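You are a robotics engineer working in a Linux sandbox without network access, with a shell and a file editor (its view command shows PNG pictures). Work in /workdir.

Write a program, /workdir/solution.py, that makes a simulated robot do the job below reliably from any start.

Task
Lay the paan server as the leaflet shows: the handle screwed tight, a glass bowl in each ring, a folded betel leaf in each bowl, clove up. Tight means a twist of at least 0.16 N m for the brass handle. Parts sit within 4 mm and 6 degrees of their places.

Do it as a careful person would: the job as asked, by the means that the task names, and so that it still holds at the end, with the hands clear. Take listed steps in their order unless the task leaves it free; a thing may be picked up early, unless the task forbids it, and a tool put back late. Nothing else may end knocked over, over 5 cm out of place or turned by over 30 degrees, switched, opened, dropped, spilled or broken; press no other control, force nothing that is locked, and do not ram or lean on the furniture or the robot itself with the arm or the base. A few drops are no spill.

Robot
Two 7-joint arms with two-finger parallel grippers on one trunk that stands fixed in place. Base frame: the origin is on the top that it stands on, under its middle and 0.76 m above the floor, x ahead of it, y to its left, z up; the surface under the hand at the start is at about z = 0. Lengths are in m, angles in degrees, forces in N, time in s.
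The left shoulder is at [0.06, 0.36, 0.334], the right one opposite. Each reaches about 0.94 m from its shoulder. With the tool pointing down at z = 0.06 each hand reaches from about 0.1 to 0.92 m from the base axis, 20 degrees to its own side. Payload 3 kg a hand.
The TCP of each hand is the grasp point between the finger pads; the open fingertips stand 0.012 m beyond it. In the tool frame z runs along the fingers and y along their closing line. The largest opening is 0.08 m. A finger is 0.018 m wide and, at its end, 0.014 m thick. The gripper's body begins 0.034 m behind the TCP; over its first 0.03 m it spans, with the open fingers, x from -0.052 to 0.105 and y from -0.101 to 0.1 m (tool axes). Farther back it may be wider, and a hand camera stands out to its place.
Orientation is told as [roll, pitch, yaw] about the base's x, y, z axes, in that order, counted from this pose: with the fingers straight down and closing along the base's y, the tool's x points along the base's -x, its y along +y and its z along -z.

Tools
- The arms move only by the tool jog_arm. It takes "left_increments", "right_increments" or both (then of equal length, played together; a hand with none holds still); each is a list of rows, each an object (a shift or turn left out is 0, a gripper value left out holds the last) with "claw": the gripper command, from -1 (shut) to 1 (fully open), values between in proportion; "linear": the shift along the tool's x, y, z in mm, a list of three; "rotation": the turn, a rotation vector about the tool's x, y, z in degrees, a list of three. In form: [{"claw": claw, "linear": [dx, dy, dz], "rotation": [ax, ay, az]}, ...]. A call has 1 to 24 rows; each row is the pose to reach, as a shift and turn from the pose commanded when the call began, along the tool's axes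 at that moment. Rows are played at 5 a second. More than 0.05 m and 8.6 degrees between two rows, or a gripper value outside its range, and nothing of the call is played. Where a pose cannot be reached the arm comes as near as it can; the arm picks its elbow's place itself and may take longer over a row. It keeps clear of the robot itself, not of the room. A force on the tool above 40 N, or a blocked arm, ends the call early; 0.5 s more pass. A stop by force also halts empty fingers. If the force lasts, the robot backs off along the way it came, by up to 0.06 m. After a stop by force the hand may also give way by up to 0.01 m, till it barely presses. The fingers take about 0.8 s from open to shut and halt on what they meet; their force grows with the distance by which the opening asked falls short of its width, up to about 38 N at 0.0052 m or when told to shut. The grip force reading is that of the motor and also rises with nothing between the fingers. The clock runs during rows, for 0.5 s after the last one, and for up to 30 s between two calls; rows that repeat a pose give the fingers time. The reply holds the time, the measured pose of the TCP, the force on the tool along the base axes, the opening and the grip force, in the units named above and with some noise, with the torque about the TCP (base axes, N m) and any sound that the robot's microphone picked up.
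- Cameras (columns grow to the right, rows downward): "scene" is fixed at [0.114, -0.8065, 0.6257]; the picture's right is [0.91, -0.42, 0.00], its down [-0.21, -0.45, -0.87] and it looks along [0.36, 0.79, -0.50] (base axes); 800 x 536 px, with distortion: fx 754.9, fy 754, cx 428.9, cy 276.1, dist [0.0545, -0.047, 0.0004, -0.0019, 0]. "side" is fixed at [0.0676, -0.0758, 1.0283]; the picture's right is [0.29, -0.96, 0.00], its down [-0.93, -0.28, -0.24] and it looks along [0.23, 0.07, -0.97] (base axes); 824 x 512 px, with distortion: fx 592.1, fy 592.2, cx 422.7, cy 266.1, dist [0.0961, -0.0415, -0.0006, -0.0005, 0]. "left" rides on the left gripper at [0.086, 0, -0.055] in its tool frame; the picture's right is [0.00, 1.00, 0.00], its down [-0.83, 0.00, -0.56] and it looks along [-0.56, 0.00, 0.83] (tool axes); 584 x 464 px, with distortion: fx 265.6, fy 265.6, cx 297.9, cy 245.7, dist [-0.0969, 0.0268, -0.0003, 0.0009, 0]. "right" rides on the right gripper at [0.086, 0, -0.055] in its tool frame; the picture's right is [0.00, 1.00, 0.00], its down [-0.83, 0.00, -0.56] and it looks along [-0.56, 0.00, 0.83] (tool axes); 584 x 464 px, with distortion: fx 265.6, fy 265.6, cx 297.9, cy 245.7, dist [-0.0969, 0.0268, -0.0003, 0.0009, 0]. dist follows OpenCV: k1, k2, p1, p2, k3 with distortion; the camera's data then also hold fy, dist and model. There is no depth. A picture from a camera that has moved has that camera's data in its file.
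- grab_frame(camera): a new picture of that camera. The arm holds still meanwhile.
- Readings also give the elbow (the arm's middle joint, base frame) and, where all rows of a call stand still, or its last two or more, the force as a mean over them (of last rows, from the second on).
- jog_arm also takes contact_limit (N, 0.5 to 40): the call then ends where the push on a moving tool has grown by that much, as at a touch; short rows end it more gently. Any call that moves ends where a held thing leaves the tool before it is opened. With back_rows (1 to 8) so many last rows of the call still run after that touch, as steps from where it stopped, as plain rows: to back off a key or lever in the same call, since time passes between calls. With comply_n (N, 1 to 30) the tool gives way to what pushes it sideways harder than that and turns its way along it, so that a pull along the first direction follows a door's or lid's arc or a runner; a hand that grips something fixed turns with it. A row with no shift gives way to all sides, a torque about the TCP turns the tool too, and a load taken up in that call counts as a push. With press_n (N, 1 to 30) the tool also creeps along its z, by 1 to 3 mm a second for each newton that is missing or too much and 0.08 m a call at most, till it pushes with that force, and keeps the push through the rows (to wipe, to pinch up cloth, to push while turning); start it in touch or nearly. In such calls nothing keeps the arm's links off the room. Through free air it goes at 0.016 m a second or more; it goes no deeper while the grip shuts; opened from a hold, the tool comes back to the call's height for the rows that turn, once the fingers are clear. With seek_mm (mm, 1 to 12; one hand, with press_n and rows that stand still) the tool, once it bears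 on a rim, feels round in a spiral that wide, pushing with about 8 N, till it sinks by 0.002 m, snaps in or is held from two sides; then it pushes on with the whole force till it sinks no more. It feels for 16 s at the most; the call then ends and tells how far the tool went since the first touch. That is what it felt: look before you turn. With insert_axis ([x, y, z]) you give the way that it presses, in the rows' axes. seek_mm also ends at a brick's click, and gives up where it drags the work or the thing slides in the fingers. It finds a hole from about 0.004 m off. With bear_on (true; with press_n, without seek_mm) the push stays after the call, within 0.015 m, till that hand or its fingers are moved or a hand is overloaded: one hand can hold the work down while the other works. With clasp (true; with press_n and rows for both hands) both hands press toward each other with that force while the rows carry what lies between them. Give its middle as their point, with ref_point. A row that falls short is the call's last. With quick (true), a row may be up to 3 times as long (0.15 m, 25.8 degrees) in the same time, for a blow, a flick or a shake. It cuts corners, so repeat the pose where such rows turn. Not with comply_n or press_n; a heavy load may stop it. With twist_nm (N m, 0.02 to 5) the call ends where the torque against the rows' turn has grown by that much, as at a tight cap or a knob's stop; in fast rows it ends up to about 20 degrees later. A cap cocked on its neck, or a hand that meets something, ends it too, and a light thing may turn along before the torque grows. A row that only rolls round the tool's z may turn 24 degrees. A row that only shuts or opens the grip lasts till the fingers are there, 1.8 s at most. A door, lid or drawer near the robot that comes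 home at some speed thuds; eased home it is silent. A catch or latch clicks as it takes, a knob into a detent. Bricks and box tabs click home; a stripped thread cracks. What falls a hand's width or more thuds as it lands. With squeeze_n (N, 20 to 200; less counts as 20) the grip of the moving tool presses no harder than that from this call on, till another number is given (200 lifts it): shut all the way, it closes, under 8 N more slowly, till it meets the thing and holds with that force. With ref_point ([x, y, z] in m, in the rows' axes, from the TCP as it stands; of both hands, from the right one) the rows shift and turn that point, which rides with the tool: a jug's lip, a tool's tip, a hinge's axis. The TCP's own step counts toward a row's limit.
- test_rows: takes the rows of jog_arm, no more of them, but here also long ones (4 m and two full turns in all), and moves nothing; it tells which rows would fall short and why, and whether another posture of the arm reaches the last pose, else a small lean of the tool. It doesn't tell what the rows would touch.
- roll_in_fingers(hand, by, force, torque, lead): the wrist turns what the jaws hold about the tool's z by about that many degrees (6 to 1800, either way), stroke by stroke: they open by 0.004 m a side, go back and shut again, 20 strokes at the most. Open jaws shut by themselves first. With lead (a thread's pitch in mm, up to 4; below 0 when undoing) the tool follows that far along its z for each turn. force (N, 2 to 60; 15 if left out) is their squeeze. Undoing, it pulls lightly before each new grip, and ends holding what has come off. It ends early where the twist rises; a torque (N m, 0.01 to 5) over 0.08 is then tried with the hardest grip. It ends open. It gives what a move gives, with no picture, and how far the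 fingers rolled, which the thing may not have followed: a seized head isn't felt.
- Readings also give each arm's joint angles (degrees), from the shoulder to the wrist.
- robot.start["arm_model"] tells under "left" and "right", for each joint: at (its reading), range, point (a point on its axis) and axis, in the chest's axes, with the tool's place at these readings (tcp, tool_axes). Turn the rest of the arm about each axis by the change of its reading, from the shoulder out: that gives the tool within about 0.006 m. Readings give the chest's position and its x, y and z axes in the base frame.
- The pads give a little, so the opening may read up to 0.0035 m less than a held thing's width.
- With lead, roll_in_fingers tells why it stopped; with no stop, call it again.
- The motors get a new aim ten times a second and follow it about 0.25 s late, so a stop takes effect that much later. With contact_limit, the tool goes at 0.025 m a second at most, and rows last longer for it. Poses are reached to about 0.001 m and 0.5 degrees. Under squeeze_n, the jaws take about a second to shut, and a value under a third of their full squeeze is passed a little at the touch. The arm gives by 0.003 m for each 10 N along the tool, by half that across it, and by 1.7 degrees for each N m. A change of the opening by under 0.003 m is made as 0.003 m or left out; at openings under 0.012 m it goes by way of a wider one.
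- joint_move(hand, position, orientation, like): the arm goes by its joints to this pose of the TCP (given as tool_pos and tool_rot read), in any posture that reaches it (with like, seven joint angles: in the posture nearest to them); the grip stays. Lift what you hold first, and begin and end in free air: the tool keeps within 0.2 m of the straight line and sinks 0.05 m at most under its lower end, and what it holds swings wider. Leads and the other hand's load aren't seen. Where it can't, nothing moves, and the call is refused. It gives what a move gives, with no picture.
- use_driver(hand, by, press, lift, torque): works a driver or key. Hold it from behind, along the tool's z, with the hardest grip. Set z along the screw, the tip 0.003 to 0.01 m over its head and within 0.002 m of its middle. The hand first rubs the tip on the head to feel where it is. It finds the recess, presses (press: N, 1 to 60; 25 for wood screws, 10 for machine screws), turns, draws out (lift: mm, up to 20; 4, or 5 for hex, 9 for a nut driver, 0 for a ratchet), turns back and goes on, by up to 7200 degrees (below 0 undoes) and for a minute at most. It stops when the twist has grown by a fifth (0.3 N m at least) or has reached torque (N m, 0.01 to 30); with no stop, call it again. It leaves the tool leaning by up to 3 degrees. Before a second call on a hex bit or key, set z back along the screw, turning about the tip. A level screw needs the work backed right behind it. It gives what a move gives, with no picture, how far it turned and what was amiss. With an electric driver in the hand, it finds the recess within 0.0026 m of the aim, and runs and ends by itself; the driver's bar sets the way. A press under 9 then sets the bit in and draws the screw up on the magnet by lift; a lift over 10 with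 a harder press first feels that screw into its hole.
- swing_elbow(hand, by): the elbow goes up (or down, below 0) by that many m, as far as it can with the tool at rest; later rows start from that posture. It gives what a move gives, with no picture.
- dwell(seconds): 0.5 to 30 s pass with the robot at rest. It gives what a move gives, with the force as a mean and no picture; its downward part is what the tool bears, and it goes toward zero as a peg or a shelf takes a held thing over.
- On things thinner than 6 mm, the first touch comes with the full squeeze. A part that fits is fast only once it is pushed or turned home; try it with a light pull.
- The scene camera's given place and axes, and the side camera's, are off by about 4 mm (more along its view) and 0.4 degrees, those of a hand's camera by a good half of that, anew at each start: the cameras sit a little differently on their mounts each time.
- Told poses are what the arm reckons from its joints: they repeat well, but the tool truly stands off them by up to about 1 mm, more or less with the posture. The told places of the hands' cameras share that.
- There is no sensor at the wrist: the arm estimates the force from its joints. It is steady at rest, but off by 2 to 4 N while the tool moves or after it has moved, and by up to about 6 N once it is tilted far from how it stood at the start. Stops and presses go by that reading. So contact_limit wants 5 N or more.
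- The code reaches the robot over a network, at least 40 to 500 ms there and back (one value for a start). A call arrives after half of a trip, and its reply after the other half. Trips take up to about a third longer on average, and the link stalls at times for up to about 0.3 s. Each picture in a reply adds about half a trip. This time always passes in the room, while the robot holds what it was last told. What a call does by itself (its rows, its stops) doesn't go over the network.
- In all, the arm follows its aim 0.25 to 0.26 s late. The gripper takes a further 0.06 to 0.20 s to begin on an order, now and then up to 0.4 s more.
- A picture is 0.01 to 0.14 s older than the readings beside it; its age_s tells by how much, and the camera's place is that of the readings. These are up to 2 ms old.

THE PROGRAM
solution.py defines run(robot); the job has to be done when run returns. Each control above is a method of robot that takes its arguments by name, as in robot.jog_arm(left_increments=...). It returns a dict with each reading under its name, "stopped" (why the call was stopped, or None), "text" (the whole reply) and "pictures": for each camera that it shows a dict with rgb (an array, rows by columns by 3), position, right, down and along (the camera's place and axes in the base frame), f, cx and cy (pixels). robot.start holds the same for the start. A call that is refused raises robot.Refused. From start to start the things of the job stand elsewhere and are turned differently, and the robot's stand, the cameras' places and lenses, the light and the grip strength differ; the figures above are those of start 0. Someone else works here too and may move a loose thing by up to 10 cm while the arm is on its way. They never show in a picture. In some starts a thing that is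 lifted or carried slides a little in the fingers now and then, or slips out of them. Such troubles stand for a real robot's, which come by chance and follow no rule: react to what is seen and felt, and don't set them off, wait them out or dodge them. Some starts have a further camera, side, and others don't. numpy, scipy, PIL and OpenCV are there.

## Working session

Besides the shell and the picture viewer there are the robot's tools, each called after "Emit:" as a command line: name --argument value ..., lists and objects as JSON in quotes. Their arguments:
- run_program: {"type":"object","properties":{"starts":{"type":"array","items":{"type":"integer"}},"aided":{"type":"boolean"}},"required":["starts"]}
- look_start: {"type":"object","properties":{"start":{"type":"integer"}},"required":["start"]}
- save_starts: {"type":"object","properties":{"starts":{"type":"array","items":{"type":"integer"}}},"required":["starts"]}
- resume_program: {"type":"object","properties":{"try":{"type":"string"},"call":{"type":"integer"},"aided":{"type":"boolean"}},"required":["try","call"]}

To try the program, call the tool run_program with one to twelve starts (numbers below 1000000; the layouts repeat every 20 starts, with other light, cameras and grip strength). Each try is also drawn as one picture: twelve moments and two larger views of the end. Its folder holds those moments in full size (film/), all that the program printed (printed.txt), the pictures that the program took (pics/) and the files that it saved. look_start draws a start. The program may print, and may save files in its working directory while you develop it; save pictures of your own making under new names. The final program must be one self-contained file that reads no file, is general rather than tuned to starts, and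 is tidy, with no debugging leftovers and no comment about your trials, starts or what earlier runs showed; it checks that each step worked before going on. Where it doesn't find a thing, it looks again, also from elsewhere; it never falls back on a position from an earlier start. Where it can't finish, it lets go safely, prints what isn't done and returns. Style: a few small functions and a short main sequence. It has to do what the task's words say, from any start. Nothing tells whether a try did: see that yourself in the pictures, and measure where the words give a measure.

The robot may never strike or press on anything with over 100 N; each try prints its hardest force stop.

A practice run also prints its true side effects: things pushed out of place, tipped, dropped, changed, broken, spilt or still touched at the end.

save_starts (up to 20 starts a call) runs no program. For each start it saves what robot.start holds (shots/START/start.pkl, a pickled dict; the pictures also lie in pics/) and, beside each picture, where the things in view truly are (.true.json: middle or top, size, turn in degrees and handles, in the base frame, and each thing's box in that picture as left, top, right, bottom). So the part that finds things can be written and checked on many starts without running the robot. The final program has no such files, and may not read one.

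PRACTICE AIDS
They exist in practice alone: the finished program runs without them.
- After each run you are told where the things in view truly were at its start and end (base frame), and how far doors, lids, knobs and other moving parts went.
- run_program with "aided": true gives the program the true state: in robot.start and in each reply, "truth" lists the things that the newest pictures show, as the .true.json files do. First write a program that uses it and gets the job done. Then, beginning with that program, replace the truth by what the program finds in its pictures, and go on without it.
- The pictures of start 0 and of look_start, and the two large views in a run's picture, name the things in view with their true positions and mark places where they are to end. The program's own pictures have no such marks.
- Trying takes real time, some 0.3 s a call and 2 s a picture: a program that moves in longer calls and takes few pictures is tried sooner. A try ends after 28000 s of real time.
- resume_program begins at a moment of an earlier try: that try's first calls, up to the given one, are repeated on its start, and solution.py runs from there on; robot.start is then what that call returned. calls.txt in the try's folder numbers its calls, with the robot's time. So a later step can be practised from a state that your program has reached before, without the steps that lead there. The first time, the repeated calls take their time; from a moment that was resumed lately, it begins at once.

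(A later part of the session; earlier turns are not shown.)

```bash
cd /workdir && sed -n 1,480p solution.py
```

```text
"""Lay the paan server: screw on the handle, seat three bowls, put a leaf in each.

Lengths are in m and angles in degrees. A pose is a 4 x 4 matrix in the base frame;
a part's own frame has its origin under its middle and z along its upright axis.
"""
import contextlib
import copy
import heapq
import itertools
from collections import namedtuple

import cv2
import numpy as np
from scipy import ndimage
from scipy.optimize import least_squares
from scipy.spatial.transform import Rotation

# Sizes of the things.
BOARD_TOP = 0.008
PLATE_RADIUS, PLATE_TOP = 0.112, 0.016
RING_SPREAD, RING_RADIUS, RING_FOOT, RING_TOP = 0.063, 0.0426, 0.018, 0.0323
THREAD_TOP, HANDLE_SEAT, THREAD_PITCH_MM = 0.024, 0.019, 1.25
HANDLE_LENGTH, KNOB_MIDDLE = 0.125, 0.112
RIM_RADIUS, RIM_HEIGHT, BOWL_SLANT, BOWL_FLOOR = 0.0462, 0.053, 12.5, 0.006
CUP_RADIUS, CUP_HEIGHT = 0.035, 0.04
LEAF_WAIST, LEAF_TOP, CLOVE_HEAD = 0.0115, 0.019, 0.0225

# The hand: its axes when it points down, and its camera in the tool frame.
DOWN = np.diag([-1.0, 1.0, -1.0])
HAND_LENGTH, WRIST_OFFSET = 0.207, 0.088
SHUT = 0.0015  # no part is thinner
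CAMERA_AT = np.array([0.086, 0.0, -0.055])
CAMERA_ALONG = np.array([-0.563, 0.0, 0.826])


class Setback(Exception):
    """A step did not work; the scene has to be looked at again."""


class NoGrip(Setback):
    """A part can't be taken as it lies."""


def succeeds(action, *arguments):
    try:
        action(*arguments)
    except Setback as setback:
        print("Setback:", setback)
        return False
    return True


# ---------------------------------------------------------------- geometry

def turn(yaw=0.0, pitch=0.0, roll=0.0):
    return Rotation.from_euler("xyz", [roll, pitch, yaw], degrees=True).as_matrix()


def frame(place=(0, 0, 0), axes=np.eye(3)):
    pose = np.eye(4)
    pose[:3, :3], pose[:3, 3] = axes, place
    return pose


def tool(place, yaw=0.0, pitch=0.0, roll=0.0):
    return frame(place, turn(yaw, pitch, roll) @ DOWN)


def nudge(values):
    """The small motion given by a shift in mm and a rotation vector."""
    values = np.asarray(values, float)
    return frame(values[:3] / 1000, cv2.Rodrigues(np.radians(values[3:]))[0])


def inverse(pose):
    return np.linalg.inv(pose)


def carried(pose, points):
    return np.asarray(points) @ pose[:3, :3].T + pose[:3, 3]


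def raised(pose, by):
    return frame(pose[:3, 3] + [0, 0, by], pose[:3, :3])


def at_least(pose, height):
    return raised(pose, max(0.0, height - pose[2, 3]))


def backed(pose, height):
    """A tool pose drawn back along its fingers, but not too flatly, till it is that high."""
    slant = -pose[:2, 2] / max(-pose[2, 2], 2 * np.linalg.norm(pose[:2, 2]))
    return frame(np.r_[slant, 1] * max(0.0, height - pose[2, 3])) @ pose


def wrap(angle, period=360):
    return (angle + period / 2) % period - period / 2


def bearing(vector):
    return np.degrees(np.arctan2(vector[1], vector[0]))


def tilt(pose):
    return np.degrees(np.arccos(np.clip(pose[2, 2], -1, 1)))


def apart(a, b):
    """The level distance between two poses."""
    return np.linalg.norm(a[:2, 3] - b[:2, 3])


def gap(a, b):
    """The distance and the angle between two poses."""
    cosine = (np.trace(a[:3, :3].T @ b[:3, :3]) - 1) / 2
    return np.linalg.norm(a[:3, 3] - b[:3, 3]), np.degrees(np.arccos(np.clip(cosine, -1, 1)))


def close(a, b, distance, angle):
    return bool(np.all(np.array(gap(a, b)) <= [distance, angle]))


def circle(radius, height=0.0, count=24):
    angles = np.arange(count) * 2 * np.pi / count
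    return np.c_[radius * np.cos(angles), radius * np.sin(angles), np.full(count, height)]


def block(xs, ys, zs, step=0.012):
    """Points over the faces of a box."""
    sides = [np.linspace(a, b, int(abs(b - a) / step) + 2) for a, b in (xs, ys, zs)]
    points = np.array(list(itertools.product(*sides)))
    ends = np.array([xs, ys, zs]).T
    return points[(np.isclose(points, ends[0]) | np.isclose(points, ends[1])).any(1)]


def ring_seats(server):
    """The three places of the bowls, with x pointing away from the handle."""
    seat = frame([RING_SPREAD, 0, PLATE_TOP])
    return [server @ frame(axes=turn(yaw)) @ seat for yaw in (0, 120, 240)]


def aimed(point, distance, yaw, pitch):
    """The tool pose whose camera looks at a point from that far away."""
    axes = turn(yaw, pitch) @ DOWN
    return frame(point - axes @ (CAMERA_AT + distance * CAMERA_ALONG), axes)


# ---------------------------------------------------------------- shapes

Shape = namedtuple("Shape", "colour pieces")  # convex pieces, each given by points on it


def lathe(*profile, count=32):
    return np.vstack([circle(radius, height, count) for radius, height in profile])


def pillow(*levels):
    """A stack of rounded triangles, each by its height, its corners' reach and their rounding."""
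    ways = circle(1, 0, 36) @ turn(5)
    corners = circle(1, 0, 3)[np.argmax(ways @ circle(1, 0, 3).T, 1)]
    return np.vstack([corners * (reach - rounding) + ways * rounding + [0, 0, height]
                      for height, reach, rounding in levels])


def finger(opening):
    """The corners of a finger's convex pieces, in the tool frame."""
    sections = [(0.012, 0.009, 0, 0.014), (-0.009, 0.010, 0, 0.017), (-0.034, 0.012, 0.002, 0.031)]
    corners = [[(x, opening / 2 + y, z) for x in (-half, half) for y in (inner, outer)]
               for z, half, inner, outer in sections]
    return [np.array(a + b) for a, b in zip(corners, corners[1:])]


RING = lathe((RING_RADIUS, RING_FOOT - PLATE_TOP), (RING_RADIUS, RING_TOP - PLATE_TOP), count=48)
SERVER = Shape("brass", [carried(seat, RING) for seat in ring_seats(np.eye(4))])
HANDLE = Shape("brass", [
    lathe((0.0116, 0), (0.0117, 0.0165), (0.005, 0.022)),
    lathe((0.005, 0.022), (0.0036, 0.097)),
    lathe((0.0036, 0.097), (0.0135, 0.1022), (0.0136, 0.1215), (0.006, HANDLE_LENGTH))])
BOWL = Shape("shade", [circle(RIM_RADIUS, RIM_HEIGHT, 120)])
LEAF = Shape("green", [pillow(
    (0.0037, 0.0172, 0.0049), (0.0052, 0.0219, 0.0067), (0.0087, 0.025, 0.0074),
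    (0.0121, 0.0253, 0.0083), (0.0153, 0.0246, 0.0075), (0.0183, 0.02, 0.0046)) @ turn(1.6)])
HAND = np.vstack([block((-0.02, 0.02), (-0.101, 0.101), (-0.11, -0.034)),
                  block((-0.052, 0.106), (-0.016, 0.016), (-0.09, -0.046)),
                  lathe(*[(0.05, -back) for back in np.arange(0.11, 0.28, 0.04)], count=12)])
WRIST = lathe((0.03, -0.055), (0.055, -0.03), (0.062, 0), (0.045, 0.045), count=12)


def finger_points(opening):
    """Points along the edges of both fingers, in the tool frame."""
    one = np.vstack([np.linspace(piece[:4], piece[4:], 4).reshape(-1, 3) for piece in finger(opening)])
    return np.r_[one, one * [1, -1, 1]]


def knob_grip(lean):
    """A hold on the handle's knob."""
    return Grip(tool([0, 0, KNOB_MIDDLE], 0, lean) @ frame([0, 0, -abs(lean) / 15000]), abs(lean) / 10)


def wall_grip(side, lean):
    """A hold on a bowl's wall, with the one or the other finger inside."""
    upright = tool([0, -0.0435 * side, 0.043], 0, 0, BOWL_SLANT * side)
    return Grip(upright @ frame(axes=turn(0, lean)), abs(lean) / 5)


def clove_grip(yaw, lean):
    """A pinch on the clove's head. Fingers that lean take it near their corner, which keeps them off the leaf."""
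    sine, cosine = np.sin(np.radians(lean)), np.cos(np.radians(lean))
    aside = np.sign(lean) * 0.009 - (0.0044 - 0.0033 * cosine) / sine if lean else 0.0
    grip = tool([0, 0, CLOVE_HEAD], yaw, lean) @ frame([aside, 0, -0.0087])
    back = 0.47 * lean * (abs(lean) > 30)  # a bowl has no room for all of a steep lean; the leaf settles by itself
    settle = frame([0, 0, 0.0003 * abs(back)], turn(yaw, -back) @ turn(-yaw))
    return Grip(grip, abs(lean) / 10, settle)


def side_grip(yaw, lean, roll, back):
    """A light hold on a leaf's corner and the side across from it. The leaf is let go tilted back by so much."""
    settle = frame([0, 0, LEAF_WAIST + 0.0003 * back], turn(yaw, -back * np.sign(lean)) @ turn(-yaw))
    return Grip(tool([0.004, 0, LEAF_WAIST], yaw, lean, roll) @ frame([0, 0, -0.008]),
                abs(lean) / 30 + abs(roll) / 10 + back / 15, settle @ frame([0, 0, -LEAF_WAIST]))


# How each kind of part is handled.
#   grips: tool poses in the part's frame, each with a cost and with the part's pose, from its place, when let go
#   turns: yaws that leave it looking the same; openings: to go round it, to hold it and to let it go
#   lift: its height over its place for a last look
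#   play: how far it may move in the fingers, in mm along and degrees about the tool's axes, if at all
#   posts: upright cylinders about points of its axis that enclose it (height, radius, half length)
Grip = namedtuple("Grip", "pose cost settle", defaults=(0.0, np.eye(4)))
Kind = namedtuple("Kind", "name shape grips turns openings lift play posts")
HANDLES = Kind("handle", HANDLE, [knob_grip(lean) for lean in range(-99, 100, 11)],
               range(0, 360, 10), (0.04, 0.0, 0.045), 0.04, (2, 0.7, 6, 1, 4, 1),
               [(0.008, 0.012, 0.008), (0.112, 0.014, 0.013)] + [(h / 100, 0.006, 0.006) for h in range(2, 10)])
BOWLS = Kind("bowl", BOWL, [wall_grip(side, lean) for side in (1, -1) for lean in range(-30, 31, 15)],
             range(0, 360, 15), (0.03, 0.0, 0.024), 0.035, (0.7, 0.4, 6, 1, 1.3, 0.7),
             [(0.008, 0.037, 0.008), (0.026, 0.044, 0.01), (0.045, 0.048, 0.009)])
LEAVES = Kind("leaf", LEAF,
              [clove_grip(yaw, lean) for yaw in range(0, 120, 10) for lean in range(-66, 67, 11)],
              (0, 120, 240), (0.013, 0.00485, 0.013), 0.058, None, [(0.012, 0.025, 0.012)])
AWKWARD_LEAVES = LEAVES._replace(
    grips=[side_grip(yaw, lean, roll, back) for yaw in (90, -90) for lean in range(-150, 151, 10)
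           for roll in range(-18, 19, 6) for back in (0, 30, 55, 72) if back <= abs(lean) <= back + 70],
    openings=(0.049, 0.0375, 0.049), lift=0.03)
LEAF_PLACE = frame([0, 0, BOWL_FLOOR], turn(30))  # from a ring's seat, turned as in the leaflet
OVERTURNED = frame([0, 0, 2 * LEAF_WAIST], turn(roll=180))
OVER_ALL = 0.18  # a height at which the empty hand clears the handle
SURVEY_HEIGHT = 0.33  # one at which it clears the leaflet too
LIFT = 0.03  # how far a part is raised before it is carried
SAG = 0.012  # how far it may slide down in the fingers on its way
HOVER = 0.047  # the hand's height over a grip for a last look


# ---------------------------------------------------------------- pictures

class View:
    """A picture from a hand's camera, with maps of its brass, its green and what the hand hides."""

    def __init__(self, picture, arm):
        self.arm, self.tool = arm, arm.pose
        axes = Rotation.from_matrix(np.c_[picture["right"], picture["down"], picture["along"]])
        self.told = frame(picture["position"], axes.as_matrix())
        self.focal = np.array([picture["f"], picture.get("fy", picture["f"])])
        self.middle = np.array([picture["cx"], picture["cy"]])
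        self.distortion = np.array(picture.get("dist", np.zeros(5)), float)
        rgb = cv2.GaussianBlur(picture["rgb"].astype(np.float32), (0, 0), 0.6)
        red, green, blue = cv2.split(rgb / self.cast(rgb))
        bright = np.maximum(red, green) + 12
        warm, yellow = (red - green) / bright, (green - blue) / bright
        hue, strength = np.degrees(np.arctan2(warm, yellow)), np.hypot(warm, yellow)
        self.shade = np.log(green + 20)
        self.green = np.clip((-warm - 0.25 * np.abs(yellow)) / 0.17, 0, 1)
        self.brass = np.clip((strength - 0.08) / 0.26, 0, 1) * np.exp(-((hue - 23) / 17) ** 4)
        self.free = np.ones(rgb.shape[:2], np.float32)
        for side in (-1, 1):
            for piece in finger(arm.opening):
                self.paint(self.free, carried(self.tool, piece * [1, side, 1]), 0)
        self.free[int(self.project(carried(self.tool, [0.02, 0, -0.034]))[1]):] = 0
        self.free = cv2.erode(self.free, np.ones((11, 11)), borderValue=0)

    @staticmethod
    def cast(rgb):
        """The tint that the picture gives to grey things."""
        colours = rgb[::4, ::4].reshape(-1, 3) + 1
        colours = colours / colours.mean(1, keepdims=True)
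        tint = np.median(rgb[-12:].reshape(-1, 3) + 1, 0)
        tint /= tint.mean()
        for _ in range(4):
            weights = np.exp(-((colours - tint) ** 2).sum(1) / 0.005) + 1e-9
            tint = np.average(colours, 0, weights)
        return tint.astype(np.float32)

    @property
    def pose(self):
        return self.told @ self.arm.mount

    def project(self, points):
        pose = self.pose
        local = (np.asarray(points) - pose[:3, 3]) @ pose[:3, :3]
        x, y = np.moveaxis(np.clip(local[..., :2] / np.maximum(local[..., 2:], 1e-3), -3, 3), -1, 0)
        k1, k2, p1, p2, k3 = self.distortion
        r = x * x + y * y
        gain = 1 + r * (k1 + r * (k2 + r * k3)) + 2 * (p1 * y + p2 * x)
        gain = np.where(r < 2.5, gain, 1)
        return np.stack([x * gain + p2 * r, y * gain + p1 * r], -1) * self.focal + self.middle

    def on_level(self, pixels, height):
        """Where the rays through these pixels meet a level."""
        plain = (np.reshape(pixels, (-1, 1, 2)) - self.middle) / self.focal
        plain = cv2.undistortPoints(plain, np.eye(3), self.distortion)[:, 0]
        pose = self.pose
        rays = np.c_[plain, np.ones(len(plain))] @ pose[:3, :3].T
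        return pose[:3, 3] + rays * (height - pose[2, 3]) / np.minimum(rays[:, 2:], -1e-3)

    def sample(self, image, pixels):
        pixels = np.asarray(pixels, np.float32)
        rows = pixels.reshape(-1, pixels.shape[-2], 2)
        return cv2.remap(image, rows, None, cv2.INTER_LINEAR).reshape(pixels.shape[:-1])

    def shows(self, points):
        return self.sample(self.free, self.project(points)) > 0.99

    def scale(self, point):
        """Pixels for each metre at that place."""
        return self.focal[0] / max((point - self.pose[:3, 3]) @ self.pose[:3, 2], 0.02)

    def paint(self, image, points, value):
        cv2.fillConvexPoly(image, cv2.convexHull(np.rint(self.project(points)).astype(np.int32)), value)

    def without(self, server):
        """The same view with the server's own brass left out, so that the handle stands clear of it."""
        other = copy.copy(self)
        other.free = self.free.copy()
        other.paint(other.free, carried(server, circle(0.016, RING_FOOT)), 0)
        for ring in SERVER.pieces:
            for foot, top in zip(*np.split(self.project(carried(server, ring)).astype(int), 2)):
                cv2.line(other.free, foot.tolist(), top.tolist(), 0, 10)
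        return other


# ---------------------------------------------------------------- fitting shapes to pictures

UPRIGHT = (30, 30, 0, 0, 0, 30)  # how far a pose may be off: in mm along, in degrees about x, y, z
LYING = (30, 30, 8, 15, 15, 40)
Fit = namedtuple("Fit", "pose match")


def square_to(loop):
    """Unit vectors across a closed line of pixels."""
    across = (np.roll(loop, -1, 0) - np.roll(loop, 1, 0))[:, ::-1] * [1, -1]
    return across / (np.linalg.norm(across, axis=1, keepdims=True) + 1e-9)


def outline(view, shape, pose, count=60):
    """The shape's points on its visible silhouette, their pixels and the ways out from there."""
    covered, parts = np.zeros_like(view.free), []
    for piece in shape.pieces:
        pixels = view.project(carried(pose, piece))
        order = cv2.convexHull(pixels.astype(np.float32), returnPoints=False)[:, 0]
        loop = np.c_[piece, pixels][np.r_[order, order[0]]]
        walked = np.r_[0, np.cumsum(np.linalg.norm(np.diff(loop[:, 3:], axis=0), axis=1))]
        stops = np.linspace(0, walked[-1], count, endpoint=False)
        even = np.array([np.interp(stops, walked, column) for column in loop.T]).T
        parts.append(np.c_[even, square_to(even[:, 3:])])
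        view.paint(covered, carried(pose, piece), 1)
    points, pixels, out = np.split(np.vstack(parts), [3, 5], 1)
    keep = (view.sample(covered, pixels + 2.5 * out) < 0.5) & (view.sample(view.free, pixels) > 0.99)
    return points[keep], pixels[keep], out[keep]


def edges(view, shape, pose, reach):
    """Pair the silhouette with the places near it where the shape's colour ends."""
    points, pixels, out = outline(view, shape, pose)
    if not len(points):
        return points, pixels, out, np.zeros(0, bool)
    span = 3 + reach * view.scale(carried(pose, points.mean(0)))
    steps = np.arange(-span - 2, span + 2, 0.5)
    lines = pixels[:, None] + steps[:, None] * out[:, None]
    colour, shade = view.sample(getattr(view, shape.colour), lines), view.sample(view.shade, lines)
    fall = np.maximum(colour[:, :-8] - colour[:, 8:], 0)
    sharp = np.abs(shade[:, 3:-5] - shade[:, 5:-3]) + np.maximum(colour[:, 3:-5] - colour[:, 5:-3], 0)
    steps = steps[4:-4]
    weights = (fall * sharp * np.exp(-0.5 * (steps / span) ** 2)) ** 2 + 1e-12
    weights *= np.abs(steps - steps[weights.argmax(1), None]) <= 1.5
    shift = weights @ steps / weights.sum(1)
    return points, pixels + shift[:, None] * out, out, (weights * fall).sum(1) > 0.25 * weights.sum(1)


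def rim_edges(view, shape, pose, reach):
    """Pair a glass rim with the thin dark line near it."""
    points = shape.pieces[0]
    pixels = view.project(carried(pose, points))
    out, scale = square_to(pixels), np.array([view.scale(point) for point in carried(pose, points)])
    steps = np.arange(-reach - 0.005, reach + 0.005, 0.0004)
    lines = pixels[:, None] + steps[:, None] * (scale[:, None] * out)[:, None]
    by_hand = carried(inverse(view.tool) @ pose, points)
    free = (view.sample(view.free, pixels) > 0.99) | np.all(np.abs(by_hand - [0.03, 0, 0]) < [0.018, 0.04, 0.03], 1)
    shade = view.sample(view.shade, lines)
    free &= view.sample(view.brass, lines).min(1) < 0.6
    dark = np.tanh(8 * (shade[:, :-12] - shade[:, 6:-6])) + np.tanh(8 * (shade[:, 12:] - shade[:, 6:-6]))
    dark = ndimage.gaussian_filter(dark * free[:, None], (2.5, 1), mode=("wrap", "nearest"))
    best = np.argmax(dark * np.exp(-0.3 * (steps[6:-6] / steps[-7]) ** 2), 1)
    rows = np.arange(len(points))
    return [column[free] for column in (points, lines[rows, best + 6], out, dark[rows, best] > 0.5)]


def fit(views, shape, guess, slack, reach=0.006, calibrate=False):
    """Move a shape till its silhouette suits the pictures; on request, also the camera's mount."""
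    arm, pair = views[0].arm, rim_edges if shape.colour == BOWL.colour else edges
    slack = np.r_[slack, 0.5, np.array([2.5, 2.5, 3.5, 0.3, 0.3, 0.3]) * calibrate]
    values, loose = np.zeros(13), slack > 0

    def misses(unknown):
        values[loose] = unknown
        if calibrate:
            arm.mount = nudge(values[7:])
        pose = guess @ nudge(values[:6])
        return np.concatenate([np.where(found, ((view.project(carried(pose, points)) - pixels) * out)
                                        .sum(1) - values[6], 9)
                               for view, (points, pixels, out, found) in zip(views, pairs)])

    def cost(unknown):
        miss = misses(unknown)
        return np.r_[miss / (1 + (miss / softness) ** 2) ** 0.35, 2 * unknown / slack[loose]]

    for part, softness in ((1, 6), (0.7, 3), (0.4, 1.5), (0.15, 1), (0.05, 0.7)):
        pairs = [pair(view, shape, guess @ nudge(values[:6]), reach * part) for view in views]
        left = misses(least_squares(cost, values[loose], max_nfev=8).x)
    return Fit(guess @ nudge(values[:6]), (np.abs(left) < 1.5).sum() / max(len(left), 20))


# ---------------------------------------------------------------- finding things

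class Chart:
    """A level square of the table, onto which pictures are laid."""

    def __init__(self, middle, half, cell):
        steps = np.arange(-int(half / cell), int(half / cell) + 1) * cell
        self.middle, self.cell = np.asarray(middle)[:2], cell
        self.places = np.dstack(np.meshgrid(steps, steps, indexing="ij")) + self.middle

    def of(self, view, image, height):
        points = np.dstack([self.places, np.full(self.places.shape[:2], height)])
        return view.sample(image, view.project(points))

    def blend(self, views, images, height):
        total = sum(self.of(view, image * view.free, height) for view, image in zip(views, images))
        return total / np.maximum(sum(self.of(view, view.free, height) for view in views), 1)

    def peaks(self, score, within, floor, spacing, most):
        """The best places and their scores, each well away from the others."""
        score, found = score * (np.linalg.norm(self.places - self.middle, axis=2) < within), []
        while len(found) < most and score.max() > floor:
            place = self.places[np.unravel_index(score.argmax(), score.shape)]
            found.append((place, score.max()))
            score[np.linalg.norm(self.places - place, axis=2) < spacing] = floor
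        return found


def find_brass(views, shape, core, beside, stances, slack, near, within):
    """Fit a shape wherever its core points fall on brass and the points beside it do not."""
    chart, layers, guesses = Chart(near, within + 0.11, 0.003), {}, []
    weights = np.r_[np.full(len(core), 1 / len(core)), np.full(len(beside), -1 / len(beside))]
    for stance in stances:
        probes, score = carried(stance, np.r_[core, beside]), 0
        for height in set(probes[:, 2].round(2)):
            if height not in layers:
                layers[height] = chart.blend(views, [view.brass for view in views], height)
            on_level = weights * (probes[:, 2].round(2) == height)
            stencil = np.histogram2d(*probes[:, :2].T, np.arange(-45.5, 46) * chart.cell, weights=on_level)[0]
            score = score + cv2.filter2D(layers[height], -1, stencil, borderType=cv2.BORDER_CONSTANT)
        guesses += [(value, frame([*place, 0]) @ stance)
                    for place, value in chart.peaks(score, within, 0.15, 0.03, 3)]
    guesses.sort(key=lambda guess: -guess[0])
    return best_of(fit(views, shape, guess, slack) for _, guess in guesses[:3])


def best_of(fits):
    return max(fits, key=lambda found: found.match, default=Fit(None, 0))
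```

```bash
cd /workdir && sed -n 481,930p solution.py
```

```text
def find_server(views, near, within):
    """The server, known by its three brass rings."""
    core, inside, outside = (np.vstack([carried(seat, circle(radius, 0.012, 60))
                                        for seat in ring_seats(np.eye(4))]) for radius in (0.041, 0.025, 0.055))
    stances = [frame(axes=turn(yaw)) for yaw in range(-60, 60, 5)]
    return find_brass(views, SERVER, core, np.r_[inside, outside], stances, UPRIGHT, near, within)


def find_handle(views, near, within):
    """The handle, standing or else lying."""
    core = np.outer([0.005, 0.012, 0.04, 0.06, 0.08, 0.104, 0.11, 0.118], [0, 0, 1])
    beside = np.r_[core + [0, 0.027, 0], core - [0, 0.027, 0]]
    standing = [frame([0, 0, BOARD_TOP]), frame([0, 0, HANDLE_SEAT])]
    found = find_brass(views, HANDLE, core, beside, standing, (30, 30, 4, 1, 1, 0), near, within)
    if found.match > 0.6:
        return found
    lying = [frame([0, 0, 0.02], turn(yaw, 90)) @ frame([0, 0, -0.06]) for yaw in range(0, 360, 8)]
    return best_of([found, find_brass(views, HANDLE, core, beside, lying, (10, 30, 30, 20, 10, 0), near, within)])


def grain(shade):
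    """The way that edges and dark lines run at each cell, as a complex number of twice that angle."""
    smooth = cv2.GaussianBlur(shade, (0, 0), 0.8)
    down, across = np.gradient(smooth - cv2.GaussianBlur(shade, (0, 0), 3))
    xx, yy, xy = (cv2.Sobel(smooth, -1, *order) / 4 for order in ((0, 2), (2, 0), (1, 1)))
    edge, line = (down + 1j * across) ** 2, xx - yy + 2j * xy
    dark = np.clip((xx + yy) / (np.abs(line) + 1e-6), 0, 1)
    return edge / (np.abs(edge) + 0.012 ** 2) + dark * line / (np.abs(line) + 0.015)


def find_rims(views, radius, middle, spread, count):
    """Rims of that size, the plainest first. Each comes from many guesses, of which the best are varied again.

    A guess is a place and a rotation vector in radians; the spread tells how far these may be off the middle.
    """
    grains = [ndimage.gaussian_filter(grain(view.shade) * view.free * (1 - view.brass), 0.8) for view in views]
    chance = np.random.default_rng(0)

    def score(rims):
        points = rims[:, None, :3] + circle(radius) @ Rotation.from_rotvec(-rims[:, 3:]).as_matrix()
        total, seen = 0, 0
        for view, ways in zip(views, grains):
            pixels = view.project(points)
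            along = (np.roll(pixels, -1, 1) - np.roll(pixels, 1, 1)) @ [1, 1j]
            columns, rows = np.clip(np.rint(pixels).astype(int), 0, np.flip(ways.shape) - 1).T
            total += np.real(ways[rows, columns].T * np.exp(2j * np.angle(along)))
            seen += view.free[rows, columns].T
        return np.sort((total / np.maximum(seen, 2)).reshape(-1, 8, 3).mean(2))[:, :6].mean(1)

    guesses = np.r_[middle, 0, 0, 0] + chance.uniform(-1, 1, (count, 6)) * spread
    guesses = guesses[np.argsort(-np.hstack([score(some) for some in np.split(guesses, count // 1000)]))]
    jolts = np.outer(np.arange(8) / 4, np.minimum(spread, [0.0015, 0.0015, 0.002, 0.05, 0.05, 0]))
    for _ in range(7):
        rims = guesses
        for keep in count // np.array([75, 150, 250, 400, 700, 1000, 1000]):
            rims = (rims[:keep, None] + chance.normal(size=(keep, 8, 6)) * jolts).reshape(-1, 6)
            rims = rims[np.argsort(-score(rims))]
        yield Fit(frame(rims[0, :3], Rotation.from_rotvec(rims[0, 3:]).as_matrix()), score(rims[:1])[0])
        guesses = guesses[np.linalg.norm(guesses[:, :2] - rims[0, :2], axis=1) > 1.5 * radius]


def find_bowls(views, near):
    """Glass bowls, also ones that lean on an edge."""
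    for rim, _ in find_rims(views, RIM_RADIUS, [*near, RIM_HEIGHT + 0.01], (0.26, 0.33, 0.011, 0.55, 0.55, 0), 150000):
        found = fit(views, BOWL, rim @ frame([0, 0, -RIM_HEIGHT]), (10, 10, 10, 15, 15, 0), 0.003)
        flat = fit(views, BOWL, frame(rim[:3, 3] - [0, 0, RIM_HEIGHT]), (10, 10, 10, 0, 0, 0), 0.003)
        if found.match > 0.64:
            yield flat.pose if tilt(found.pose) < 6 or flat.match > found.match - 0.07 else found.pose


def find_cups(views, near):
    rims = find_rims(views, CUP_RADIUS, [*near, CUP_HEIGHT], (0.3, 0.45, 0, 0, 0, 0), 30000)
    return [raised(rim, -CUP_HEIGHT) for rim, score in rims if score > 0.52]


def flat_leaf(pose, server):
    """The pose of a leaf that has settled from this one: in a bowl, or on the plate, a board or the table."""
    middle = frame(carried(pose, [0, 0, LEAF_WAIST]), turn(bearing(pose[:, 0])))
    level = BOARD_TOP * (middle[2, 3] > LEAF_WAIST + 0.005)
    if apart(middle, server) < PLATE_RADIUS:
        level = PLATE_TOP + BOWL_FLOOR * any(apart(middle, seat) < RING_RADIUS for seat in ring_seats(server))
    return raised(middle, level - middle[2, 3])


def fit_leaf(views, server, middle):
    """A leaf about that point, tilted or on its edge if it doesn't lie flat. Which face has the clove is left open."""
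    def near(middle, axes):
        return fit(views, LEAF, frame(middle, axes) @ frame([0, 0, -LEAF_WAIST]), LYING, 0.01)

    found = best_of(near(middle, turn(yaw)) for yaw in (0, 40, -40))
    for lean, way in itertools.product((45, 90), range(0, 360, 45)):
        if found.match < 0.85:
            found = best_of([found, near([*carried(found.pose, [0, 0, LEAF_WAIST])[:2], middle[2]], turn(way, -lean))])
    pose = found.pose @ OVERTURNED if tilt(found.pose) > 90 else found.pose
    flat = fit(views, LEAF, flat_leaf(pose, server), UPRIGHT)
    return flat if tilt(pose) < 12 or flat.match > found.match - 0.05 else fit(views, LEAF, pose, LYING)


def find_leaves(views, server, near, within):
    """Fit a folded leaf to each green patch of about its size, the likeliest first."""
    chart = Chart(near, within + 0.04, 0.002)
    radii = np.linalg.norm(Chart((0, 0), 0.04, chart.cell).places, axis=2)
    core, beside = radii < 0.015, (radii > 0.03) & (radii < 0.04)
    green = chart.blend(views, [view.green for view in views], 0.025)
    score = cv2.filter2D(green, -1, core / core.sum() - beside / beside.sum())
    return (fit_leaf(views, server, [*place, 0.023]) for place, _ in chart.peaks(score, within, 0.4, 0.03, 7))


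def shows_leaf(view, leaf, before):
    """Whether the picture is green where a leaf at that pose shows, and one at the pose before it doesn't."""
    patch = np.zeros_like(view.free)
    view.paint(patch, carried(leaf, LEAF.pieces[0]), 1)
    view.paint(patch, carried(before, LEAF.pieces[0]), 0)
    green = view.green[patch * view.free > 0] > 0.3
    return green.sum() >= 0.3 * len(green) - 15


def facing(view, leaf):
    """How squarely a leaf turns its top (1) or its underside (-1) to the camera."""
    toward = view.pose[:3, 3] - leaf[:3, 3]
    return leaf[:3, 2] @ toward / np.linalg.norm(toward)


def shows_clove(view, leaf):
    """Whether a dull spot stands out of the green where a leaf at that pose has its clove."""
    spots = view.project(carried(leaf, lathe((0.001, CLOVE_HEAD), (0.0025, CLOVE_HEAD), count=12)))
    around = view.project(carried(leaf, circle(0.008, LEAF_TOP)))
    dull = view.sample(view.shade, spots) < np.median(view.sample(view.shade, around)) + 0.25
    return np.mean(dull & (view.sample(view.green, spots) < 0.4)) > 0.15


def with_clove(views, leaf):
    """That pose or the overturned one, whichever puts the clove where the pictures have it."""
    view = max(views, key=lambda one: abs(facing(one, leaf)))
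    front = leaf if facing(view, leaf) > 0 else leaf @ OVERTURNED
    return front if shows_clove(view, front) else front @ OVERTURNED


def find_stand(views, server):
    """How far ahead the leaflet's stand begins: its plain lower margin ends the cloth's pattern."""
    chart = Chart(server[:2, 3] + [0.26, -0.06], 0.13, 0.002)
    busy = [np.abs(np.gradient(chart.of(view, view.shade, 0.005), axis=1)) for view in views]
    seen = [chart.of(view, view.free, 0.005) for view in views]
    busy = np.sum(np.minimum(busy, 0.06) * seen, (0, 2)) / (np.sum(seen, (0, 2)) + 1)
    drop = [busy[row - 10:row].mean() / (busy[row:row + 6].mean() + 0.005) for row in range(10, len(busy) - 25)]
    return chart.places[10 + np.argmax(drop), 0, 0]


def find_held(view, shape, grip, slack):
    """A part between the fingers, where it may have slid or swung since the tool had that pose on it."""
    held = shape._replace(pieces=[carried(inverse(grip), piece) for piece in shape.pieces])
    found = fit([view], held, view.tool, slack, 0.004)
    for slide, swing in [(0.8, 0), (1.7, 0), (0.3, 2), (0.3, -2), (1, 4.5), (1, -4.5)]:
        if found.match < 0.8:
            guess = view.tool @ nudge(np.multiply([0, 0, slide, 0, swing, 0], slack))
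            slipped = fit([view], held, guess, slack, 0.004)
            found = slipped if slipped.match > found.match + 0.08 else found
    return found._replace(pose=found.pose @ inverse(grip))


# ---------------------------------------------------------------- the arms

class Arm:
    """One arm with its gripper and camera."""

    def __init__(self, robot, hand):
        self.robot, self.hand = robot, hand
        self.side = 1 if hand == "left" else -1
        self.shoulder = np.add(robot.start["chest position"],
                               robot.start["arm_model"][hand]["point"][0])
        self.rest = tool([0.34, 0.62 * self.side, 0.36], 20 * self.side)
        self.mount, self.calibrated = np.eye(4), False
        self.read(robot.start)

    def read(self, reply):
        roll, pitch, yaw = reply[self.hand + "_tool_rot"]
        self.pose = tool(reply[self.hand + "_tool_pos"], yaw, pitch, roll)
        self.opening = reply[self.hand + "_grip_width"]
        self.squeeze = reply[self.hand + "_grasp_force"]
        self.joints = reply[self.hand + "_joint angles"]

    def call(self, name, **arguments):
        try:
            reply = getattr(self.robot, name)(**arguments)
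        except self.robot.Refused as refusal:
            raise Setback(f"{name} was refused ({refusal})") from None
        self.read(reply)
        return reply

    def look(self):
        picture = self.robot.grab_frame(camera=self.hand)["pictures"][self.hand]
        return View(picture, self)

    def polar(self, pose):
        """Bearing, radius and height about the shoulder, and the wrist's turn from mid range."""
        offset = pose[:2, 3] - self.shoulder[:2]
        twist = wrap(bearing(pose[:, 1]) - 90 - bearing(offset) + 45 * self.side)
        return np.array([bearing(offset), np.linalg.norm(offset), pose[2, 3], twist])

    def strain(self, pose):
        """0 for a pose well within the arm's reach, 1 at its limit."""
        along = pose[:3, 2]
        flange = pose[:3, 3] - HAND_LENGTH * along - self.shoulder
        axial = flange @ along
        stretch = np.hypot(np.linalg.norm(flange - axial * along) - WRIST_OFFSET, axial)
        return max(0.0, (0.29 - stretch) / 0.06, (stretch - 0.63) / 0.07, (abs(self.polar(pose)[3]) - 125) / 30)

    def hull(self, pose):
        """Points over the hand without its fingers, the wrist and, where it hangs low, the forearm beside that."""
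        along, flange = pose[:3, 2], carried(pose, [0, 0, -HAND_LENGTH])
        left = np.cross(along, self.shoulder - flange)
        left /= np.linalg.norm(left)
        wrist = flange + WRIST_OFFSET * np.cross(left, along)
        forearm = np.vstack([wrist + out * left + 0.9 * WRIST for out in (0.04, 0.075)])
        return np.r_[carried(pose, HAND), wrist + WRIST, forearm[forearm[:, 2] < OVER_ALL]]

    def posts(self):
        """What the other hand has to keep clear of while this arm rests: its foot, column and shoulder."""
        across = turn(bearing(self.rest[:3, 3] - self.shoulder) + 90)[:, 0]
        return [(*self.shoulder[:2], 0, 0.103, 0.168), (*self.shoulder, 0.075, 0.35)] + [
            (*self.shoulder + side * out * across, 0.07, half)
            for side in (1, -1) for out, half in ((0.07, 0.08), (0.045, 0.13))]

    def path(self, poses, step=0.035, angle=7.0):
        """Short steps through the poses, round the shoulder and within the wrist's range."""
        steps = []
        for a, b in zip(poses, poses[1:]):
            first, change = self.polar(a), self.polar(b) - self.polar(a)
            swing = change[0] + change[3]
            lean = Rotation.from_matrix((turn(swing) @ a[:3, :3]).T @ b[:3, :3]).as_rotvec()
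            arc = np.radians(change[0]) * (first[1] + max(change[1], 0))
            count = int(max(np.linalg.norm([arc, change[1], change[2]]) / step,
                            (abs(swing) + np.degrees(np.linalg.norm(lean))) / angle) + 0.999)
            for part in np.arange(1, count + 1) / max(count, 1):
                around, radius, height, _ = first + part * change
                place = turn(around) @ [radius, 0, height] + self.shoulder * [1, 1, 0]
                axes = turn(part * swing) @ a[:3, :3] @ cv2.Rodrigues(part * lean)[0]
                steps.append(frame(place, axes))
        return steps

    def rows(self, poses, opening=None):
        rows, rotation = [], np.zeros(3)
        for pose in poses:
            step = inverse(self.pose) @ pose
            rotation, before = Rotation.from_matrix(step[:3, :3]).as_rotvec(degrees=True), rotation
            if np.linalg.norm(rotation - before) > 180:  # go on past half a turn
                rotation *= 1 - 360 / np.linalg.norm(rotation)
            rows.append({"linear": (1000 * step[:3, 3]).tolist(), "rotation": rotation.tolist()})
            if opening is not None:
                rows[-1]["claw"] = float(np.clip(opening / 0.04 - 1, -1, 1))
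        return {self.hand + "_increments": rows}

    def reaches(self, *poses):
        steps = self.path([self.pose, *poses], 0.15, 45)
        if len(steps) > 24:
            steps = self.path([self.pose, *poses], 0.4, 100)[:24]
        try:
            return not steps or "short" not in self.robot.test_rows(**self.rows(steps))["text"]
        except self.robot.Refused:
            return False

    def jog(self, steps, opening=None, **options):
        """Play the steps. Gives the reason if the arm did not get to their end.

        A light grip on a soft thing can pass for its loss, so that stop counts only once the fingers have shut.
        """
        for _ in range(12):
            if not steps:
                return None
            stopped = self.call("jog_arm", **self.rows(steps[:24], opening), **options)["stopped"]
            if stopped and "left the tool" in stopped and self.opening > SHUT:
                steps = steps[np.argmin([np.dot(gap(self.pose, step), [1, 0.003]) for step in steps[:24]]):]
            elif stopped or not close(self.pose, steps[:24][-1], 0.012, 5):
                return stopped or "out of reach"
            else:
                steps = steps[24:]
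        return "stopped again and again"

    def move(self, *poses, step=0.035, opening=None, **options):
        """Go through the poses; not to arrive is a setback."""
        stopped = self.jog(self.path([self.pose, *poses], step) or poses[-1:], opening, **options)
        if stopped:
            raise Setback(f"the {self.hand} hand did not get there ({stopped})")
        if not close(self.pose, poses[-1], 0.002, 1):
            self.jog(poses[-1:])

    def feel(self, pose, enough=0.004):
        """Go slowly toward a pose nearby till something is touched; True if the tool got near enough.

        The force reading drifts, so a touch that comes too early has to be felt three times.
        """
        for _ in range(3):
            stopped = self.jog(self.path([self.pose, pose], 0.004), contact_limit=6)
            if close(self.pose, pose, enough, 3) or "blocked" in str(stopped):
                break
        return close(self.pose, pose, enough, 3)

    def rise(self, height):
        """Go straight up or, while the robot itself is in the way, by steps that slant forward."""
        for _ in range(12):
            top = at_least(self.pose, height)
            steps = [frame([ahead, 0, 0.03 - ahead]) @ self.pose for ahead in (0, 0.01, 0.02, 0.03)]
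            goal = next(filter(self.reaches, [top, *steps]), top)
            self.jog(self.path([self.pose, goal], 0.015))
            if goal is top:
                return

    def grip(self, opening):
        self.call("jog_arm", **{self.hand + "_increments": [{"claw": opening / 0.04 - 1}]})

    def take(self, opening):
        """Shut the fingers, or close them lightly to an opening, and anew while they don't bear on anything."""
        for attempt in range(16):
            if attempt:
                self.grip(opening + 0.004)
            self.grip(opening * (1 - 0.004 * attempt))
            self.call("dwell", seconds=0.6)
            if not opening or self.squeeze > 1.3 and self.opening < 1.08 * opening:
                return

    def straighten(self):
        """Bring the elbow of the resting arm upright again."""
        if abs(self.joints[2]) > 15:
            with contextlib.suppress(Setback):
                self.call("joint_move", hand=self.hand, position=self.rest[:3, 3].tolist(),
                          orientation=[0, 0, 20 * self.side], like=[-43, -20, 0, 140, 0, 60, -23])


# ---------------------------------------------------------------- the table and the room to move

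Hold = namedtuple("Hold", "cost twist pose")
Plan = namedtuple("Plan", "cost arm pick put grip")


def cheapest(plans):
    return sorted(plans, key=lambda plan: plan.cost)


class Part:
    """A handle, bowl or leaf: where it last lay and, while it is held, the tool's pose on it."""

    def __init__(self, kind, pose):
        self.kind, self.pose, self.lift = kind, pose, kind.lift
        self.grip = self.first_grip = None

    def posts(self, pose):
        return [(*carried(pose, [0, 0, height]), radius, half) for height, radius, half in self.kind.posts]

    def hull(self, pose):
        sag = SAG if self.kind.play else 0.0
        return np.vstack([lathe((radius, -half - sag), (radius, half), count=16) + (x, y, z)
                          for x, y, z, radius, half in self.posts(pose)])


class Table:
    """What has been seen on the table."""

    def __init__(self, arms):
        self.fixtures = [(0.03, 0, 0, 0.06, 0.12)] + [post for arm in arms for post in arm.posts()]
        self.server, self.stand, self.parts, self.cups = None, np.inf, [], []

    def read(self, views):
        """Find everything anew in pictures that together show the table from above."""
        self.find_server(views)
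        if self.stand == np.inf:
            self.stand = find_stand(views, self.server)
        middle, self.parts = self.server[:2, 3], []
        handles = (pose for pose, match in [find_handle(views, middle, 0.45)] if match > 0.55)
        leaves = (pose for pose, match in find_leaves(views, self.server, middle, 0.45)
                  if match > 0.7 or apart(pose, self.server) < PLATE_RADIUS + 0.02)
        for kind, poses in ((HANDLES, handles), (LEAVES, leaves), (BOWLS, find_bowls(views, middle))):
            new = (pose for pose in poses if pose[0, 3] < self.stand and not self.at(kind, pose))
            for pose in itertools.islice(new, 3):
                self.parts.append(Part(kind, pose))
        self.cups = [pose for pose in find_cups(views, middle)
                     if apart(pose, self.server) > PLATE_RADIUS and not self.at(BOWLS, pose, 0.04)]

    def find_server(self, views):
        found = find_server(views, (0.33, 0.03), 0.3)
        if found.match < 0.3:
            raise Setback("the server is not in sight")
        self.server = found.pose

    def all(self, kind):
        return [part for part in self.parts if part.kind is kind]

    def at(self, kind, place, within=0.03):
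        """A part of that kind whose top is over that place, if there is one."""
        top = frame([0, 0, kind.posts[-1][0]])
        return next((part for part in self.all(kind) if apart(part.pose @ top, place) < within), None)

    def posts(self, *skip):
        """The things in the way, as upright cylinders: middle, radius and half height."""
        posts = self.fixtures + [(*cup[:3, 3], CUP_RADIUS + 0.003, CUP_HEIGHT) for cup in self.cups]
        if self.server is not None:
            posts.append((*self.server[:3, 3], PLATE_RADIUS, PLATE_TOP))
            posts += [(*seat[:2, 3], 0, RING_RADIUS, RING_TOP) for seat in ring_seats(self.server)]
        for part in self.parts:
            if part not in skip:
                posts += part.posts(part.pose)
        return np.array(posts)

    def around(self, part, pose):
        """The things in the way of a hand on a part at that pose; of a bowl that it lies in, only the rim."""
        bowl = self.at(BOWLS, pose)
        rim = carried(bowl.pose, circle(RIM_RADIUS, RIM_HEIGHT, 36)) if bowl and bowl is not part else []
        return np.vstack([self.posts(part, bowl), *[(*point, 0.002, 0.002) for point in rim]])

    def room(self, points, posts):
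        """The least distance of the points from the posts and from the leaning leaflet."""
        offsets = points[:, None] - posts[:, :3]
        beside = np.hypot(offsets[..., 0], offsets[..., 1]) - posts[:, 3]
        over = np.abs(offsets[..., 2]) - posts[:, 4]
        stand = np.maximum(self.stand + 0.25 * points[:, 2] - points[:, 0], points[:, 2] - 0.28)
        return min(np.maximum(beside, over).min(), stand.min())

    def cost(self, arm, poses, opening, posts):
        """How awkward the worst of the poses is for the arm; infinite if one does not fit."""
        strain = max(arm.strain(pose) for pose in poses)
        if strain > 1:
            return np.inf
        hand = np.vstack([arm.hull(pose) for pose in poses])
        fingers = np.vstack([carried(pose, finger_points(opening)) for pose in poses])
        room = min(self.room(np.r_[hand, fingers], posts), hand[:, 2].min() - 0.01, 4 * fingers[:, 2].min())
        low = max(0.0, BOARD_TOP + 0.002 - fingers[:, 2].min())
        tight, skewed = max(0.0, 1 - room / 0.015), max(0.0, abs(poses[0][2, 1]) - 0.25)
        return np.inf if room < 0.001 else 2 * strain ** 2 + 6 * tight ** 2 + 300 * low + 20 * skewed

    def holds(self, arm, part, pose, grip):
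        """The tool poses that have room for that grip on a part at that pose."""
        posts = self.around(part, pose)
        for one in (pose @ frame(axes=turn(yaw)) @ grip for yaw in part.kind.turns):
            cost = self.cost(arm, [one, raised(one, HOVER)], part.kind.openings[0], posts)
            if cost < np.inf:
                yield Hold(cost, arm.polar(one)[3], one)

    def picks(self, arm, part, blocked):
        """Each grip that an arm can take on a part, with its holds, leaving out ones that were blocked."""
        for grip in part.kind.grips:
            holds = [hold for hold in self.holds(arm, part, part.pose, grip.pose)
                     if not any(close(hold.pose, pose, 0.006, 8) for pose in blocked)]
            if holds:
                yield grip, holds

    def plans(self, arm, part, picks, place):
        """The best ways for an arm to take a part and set it in a place."""
        plans = []
        for grip, holds in picks:
            for cost, last, put in self.holds(arm, part, place, grip.settle @ grip.pose):
```

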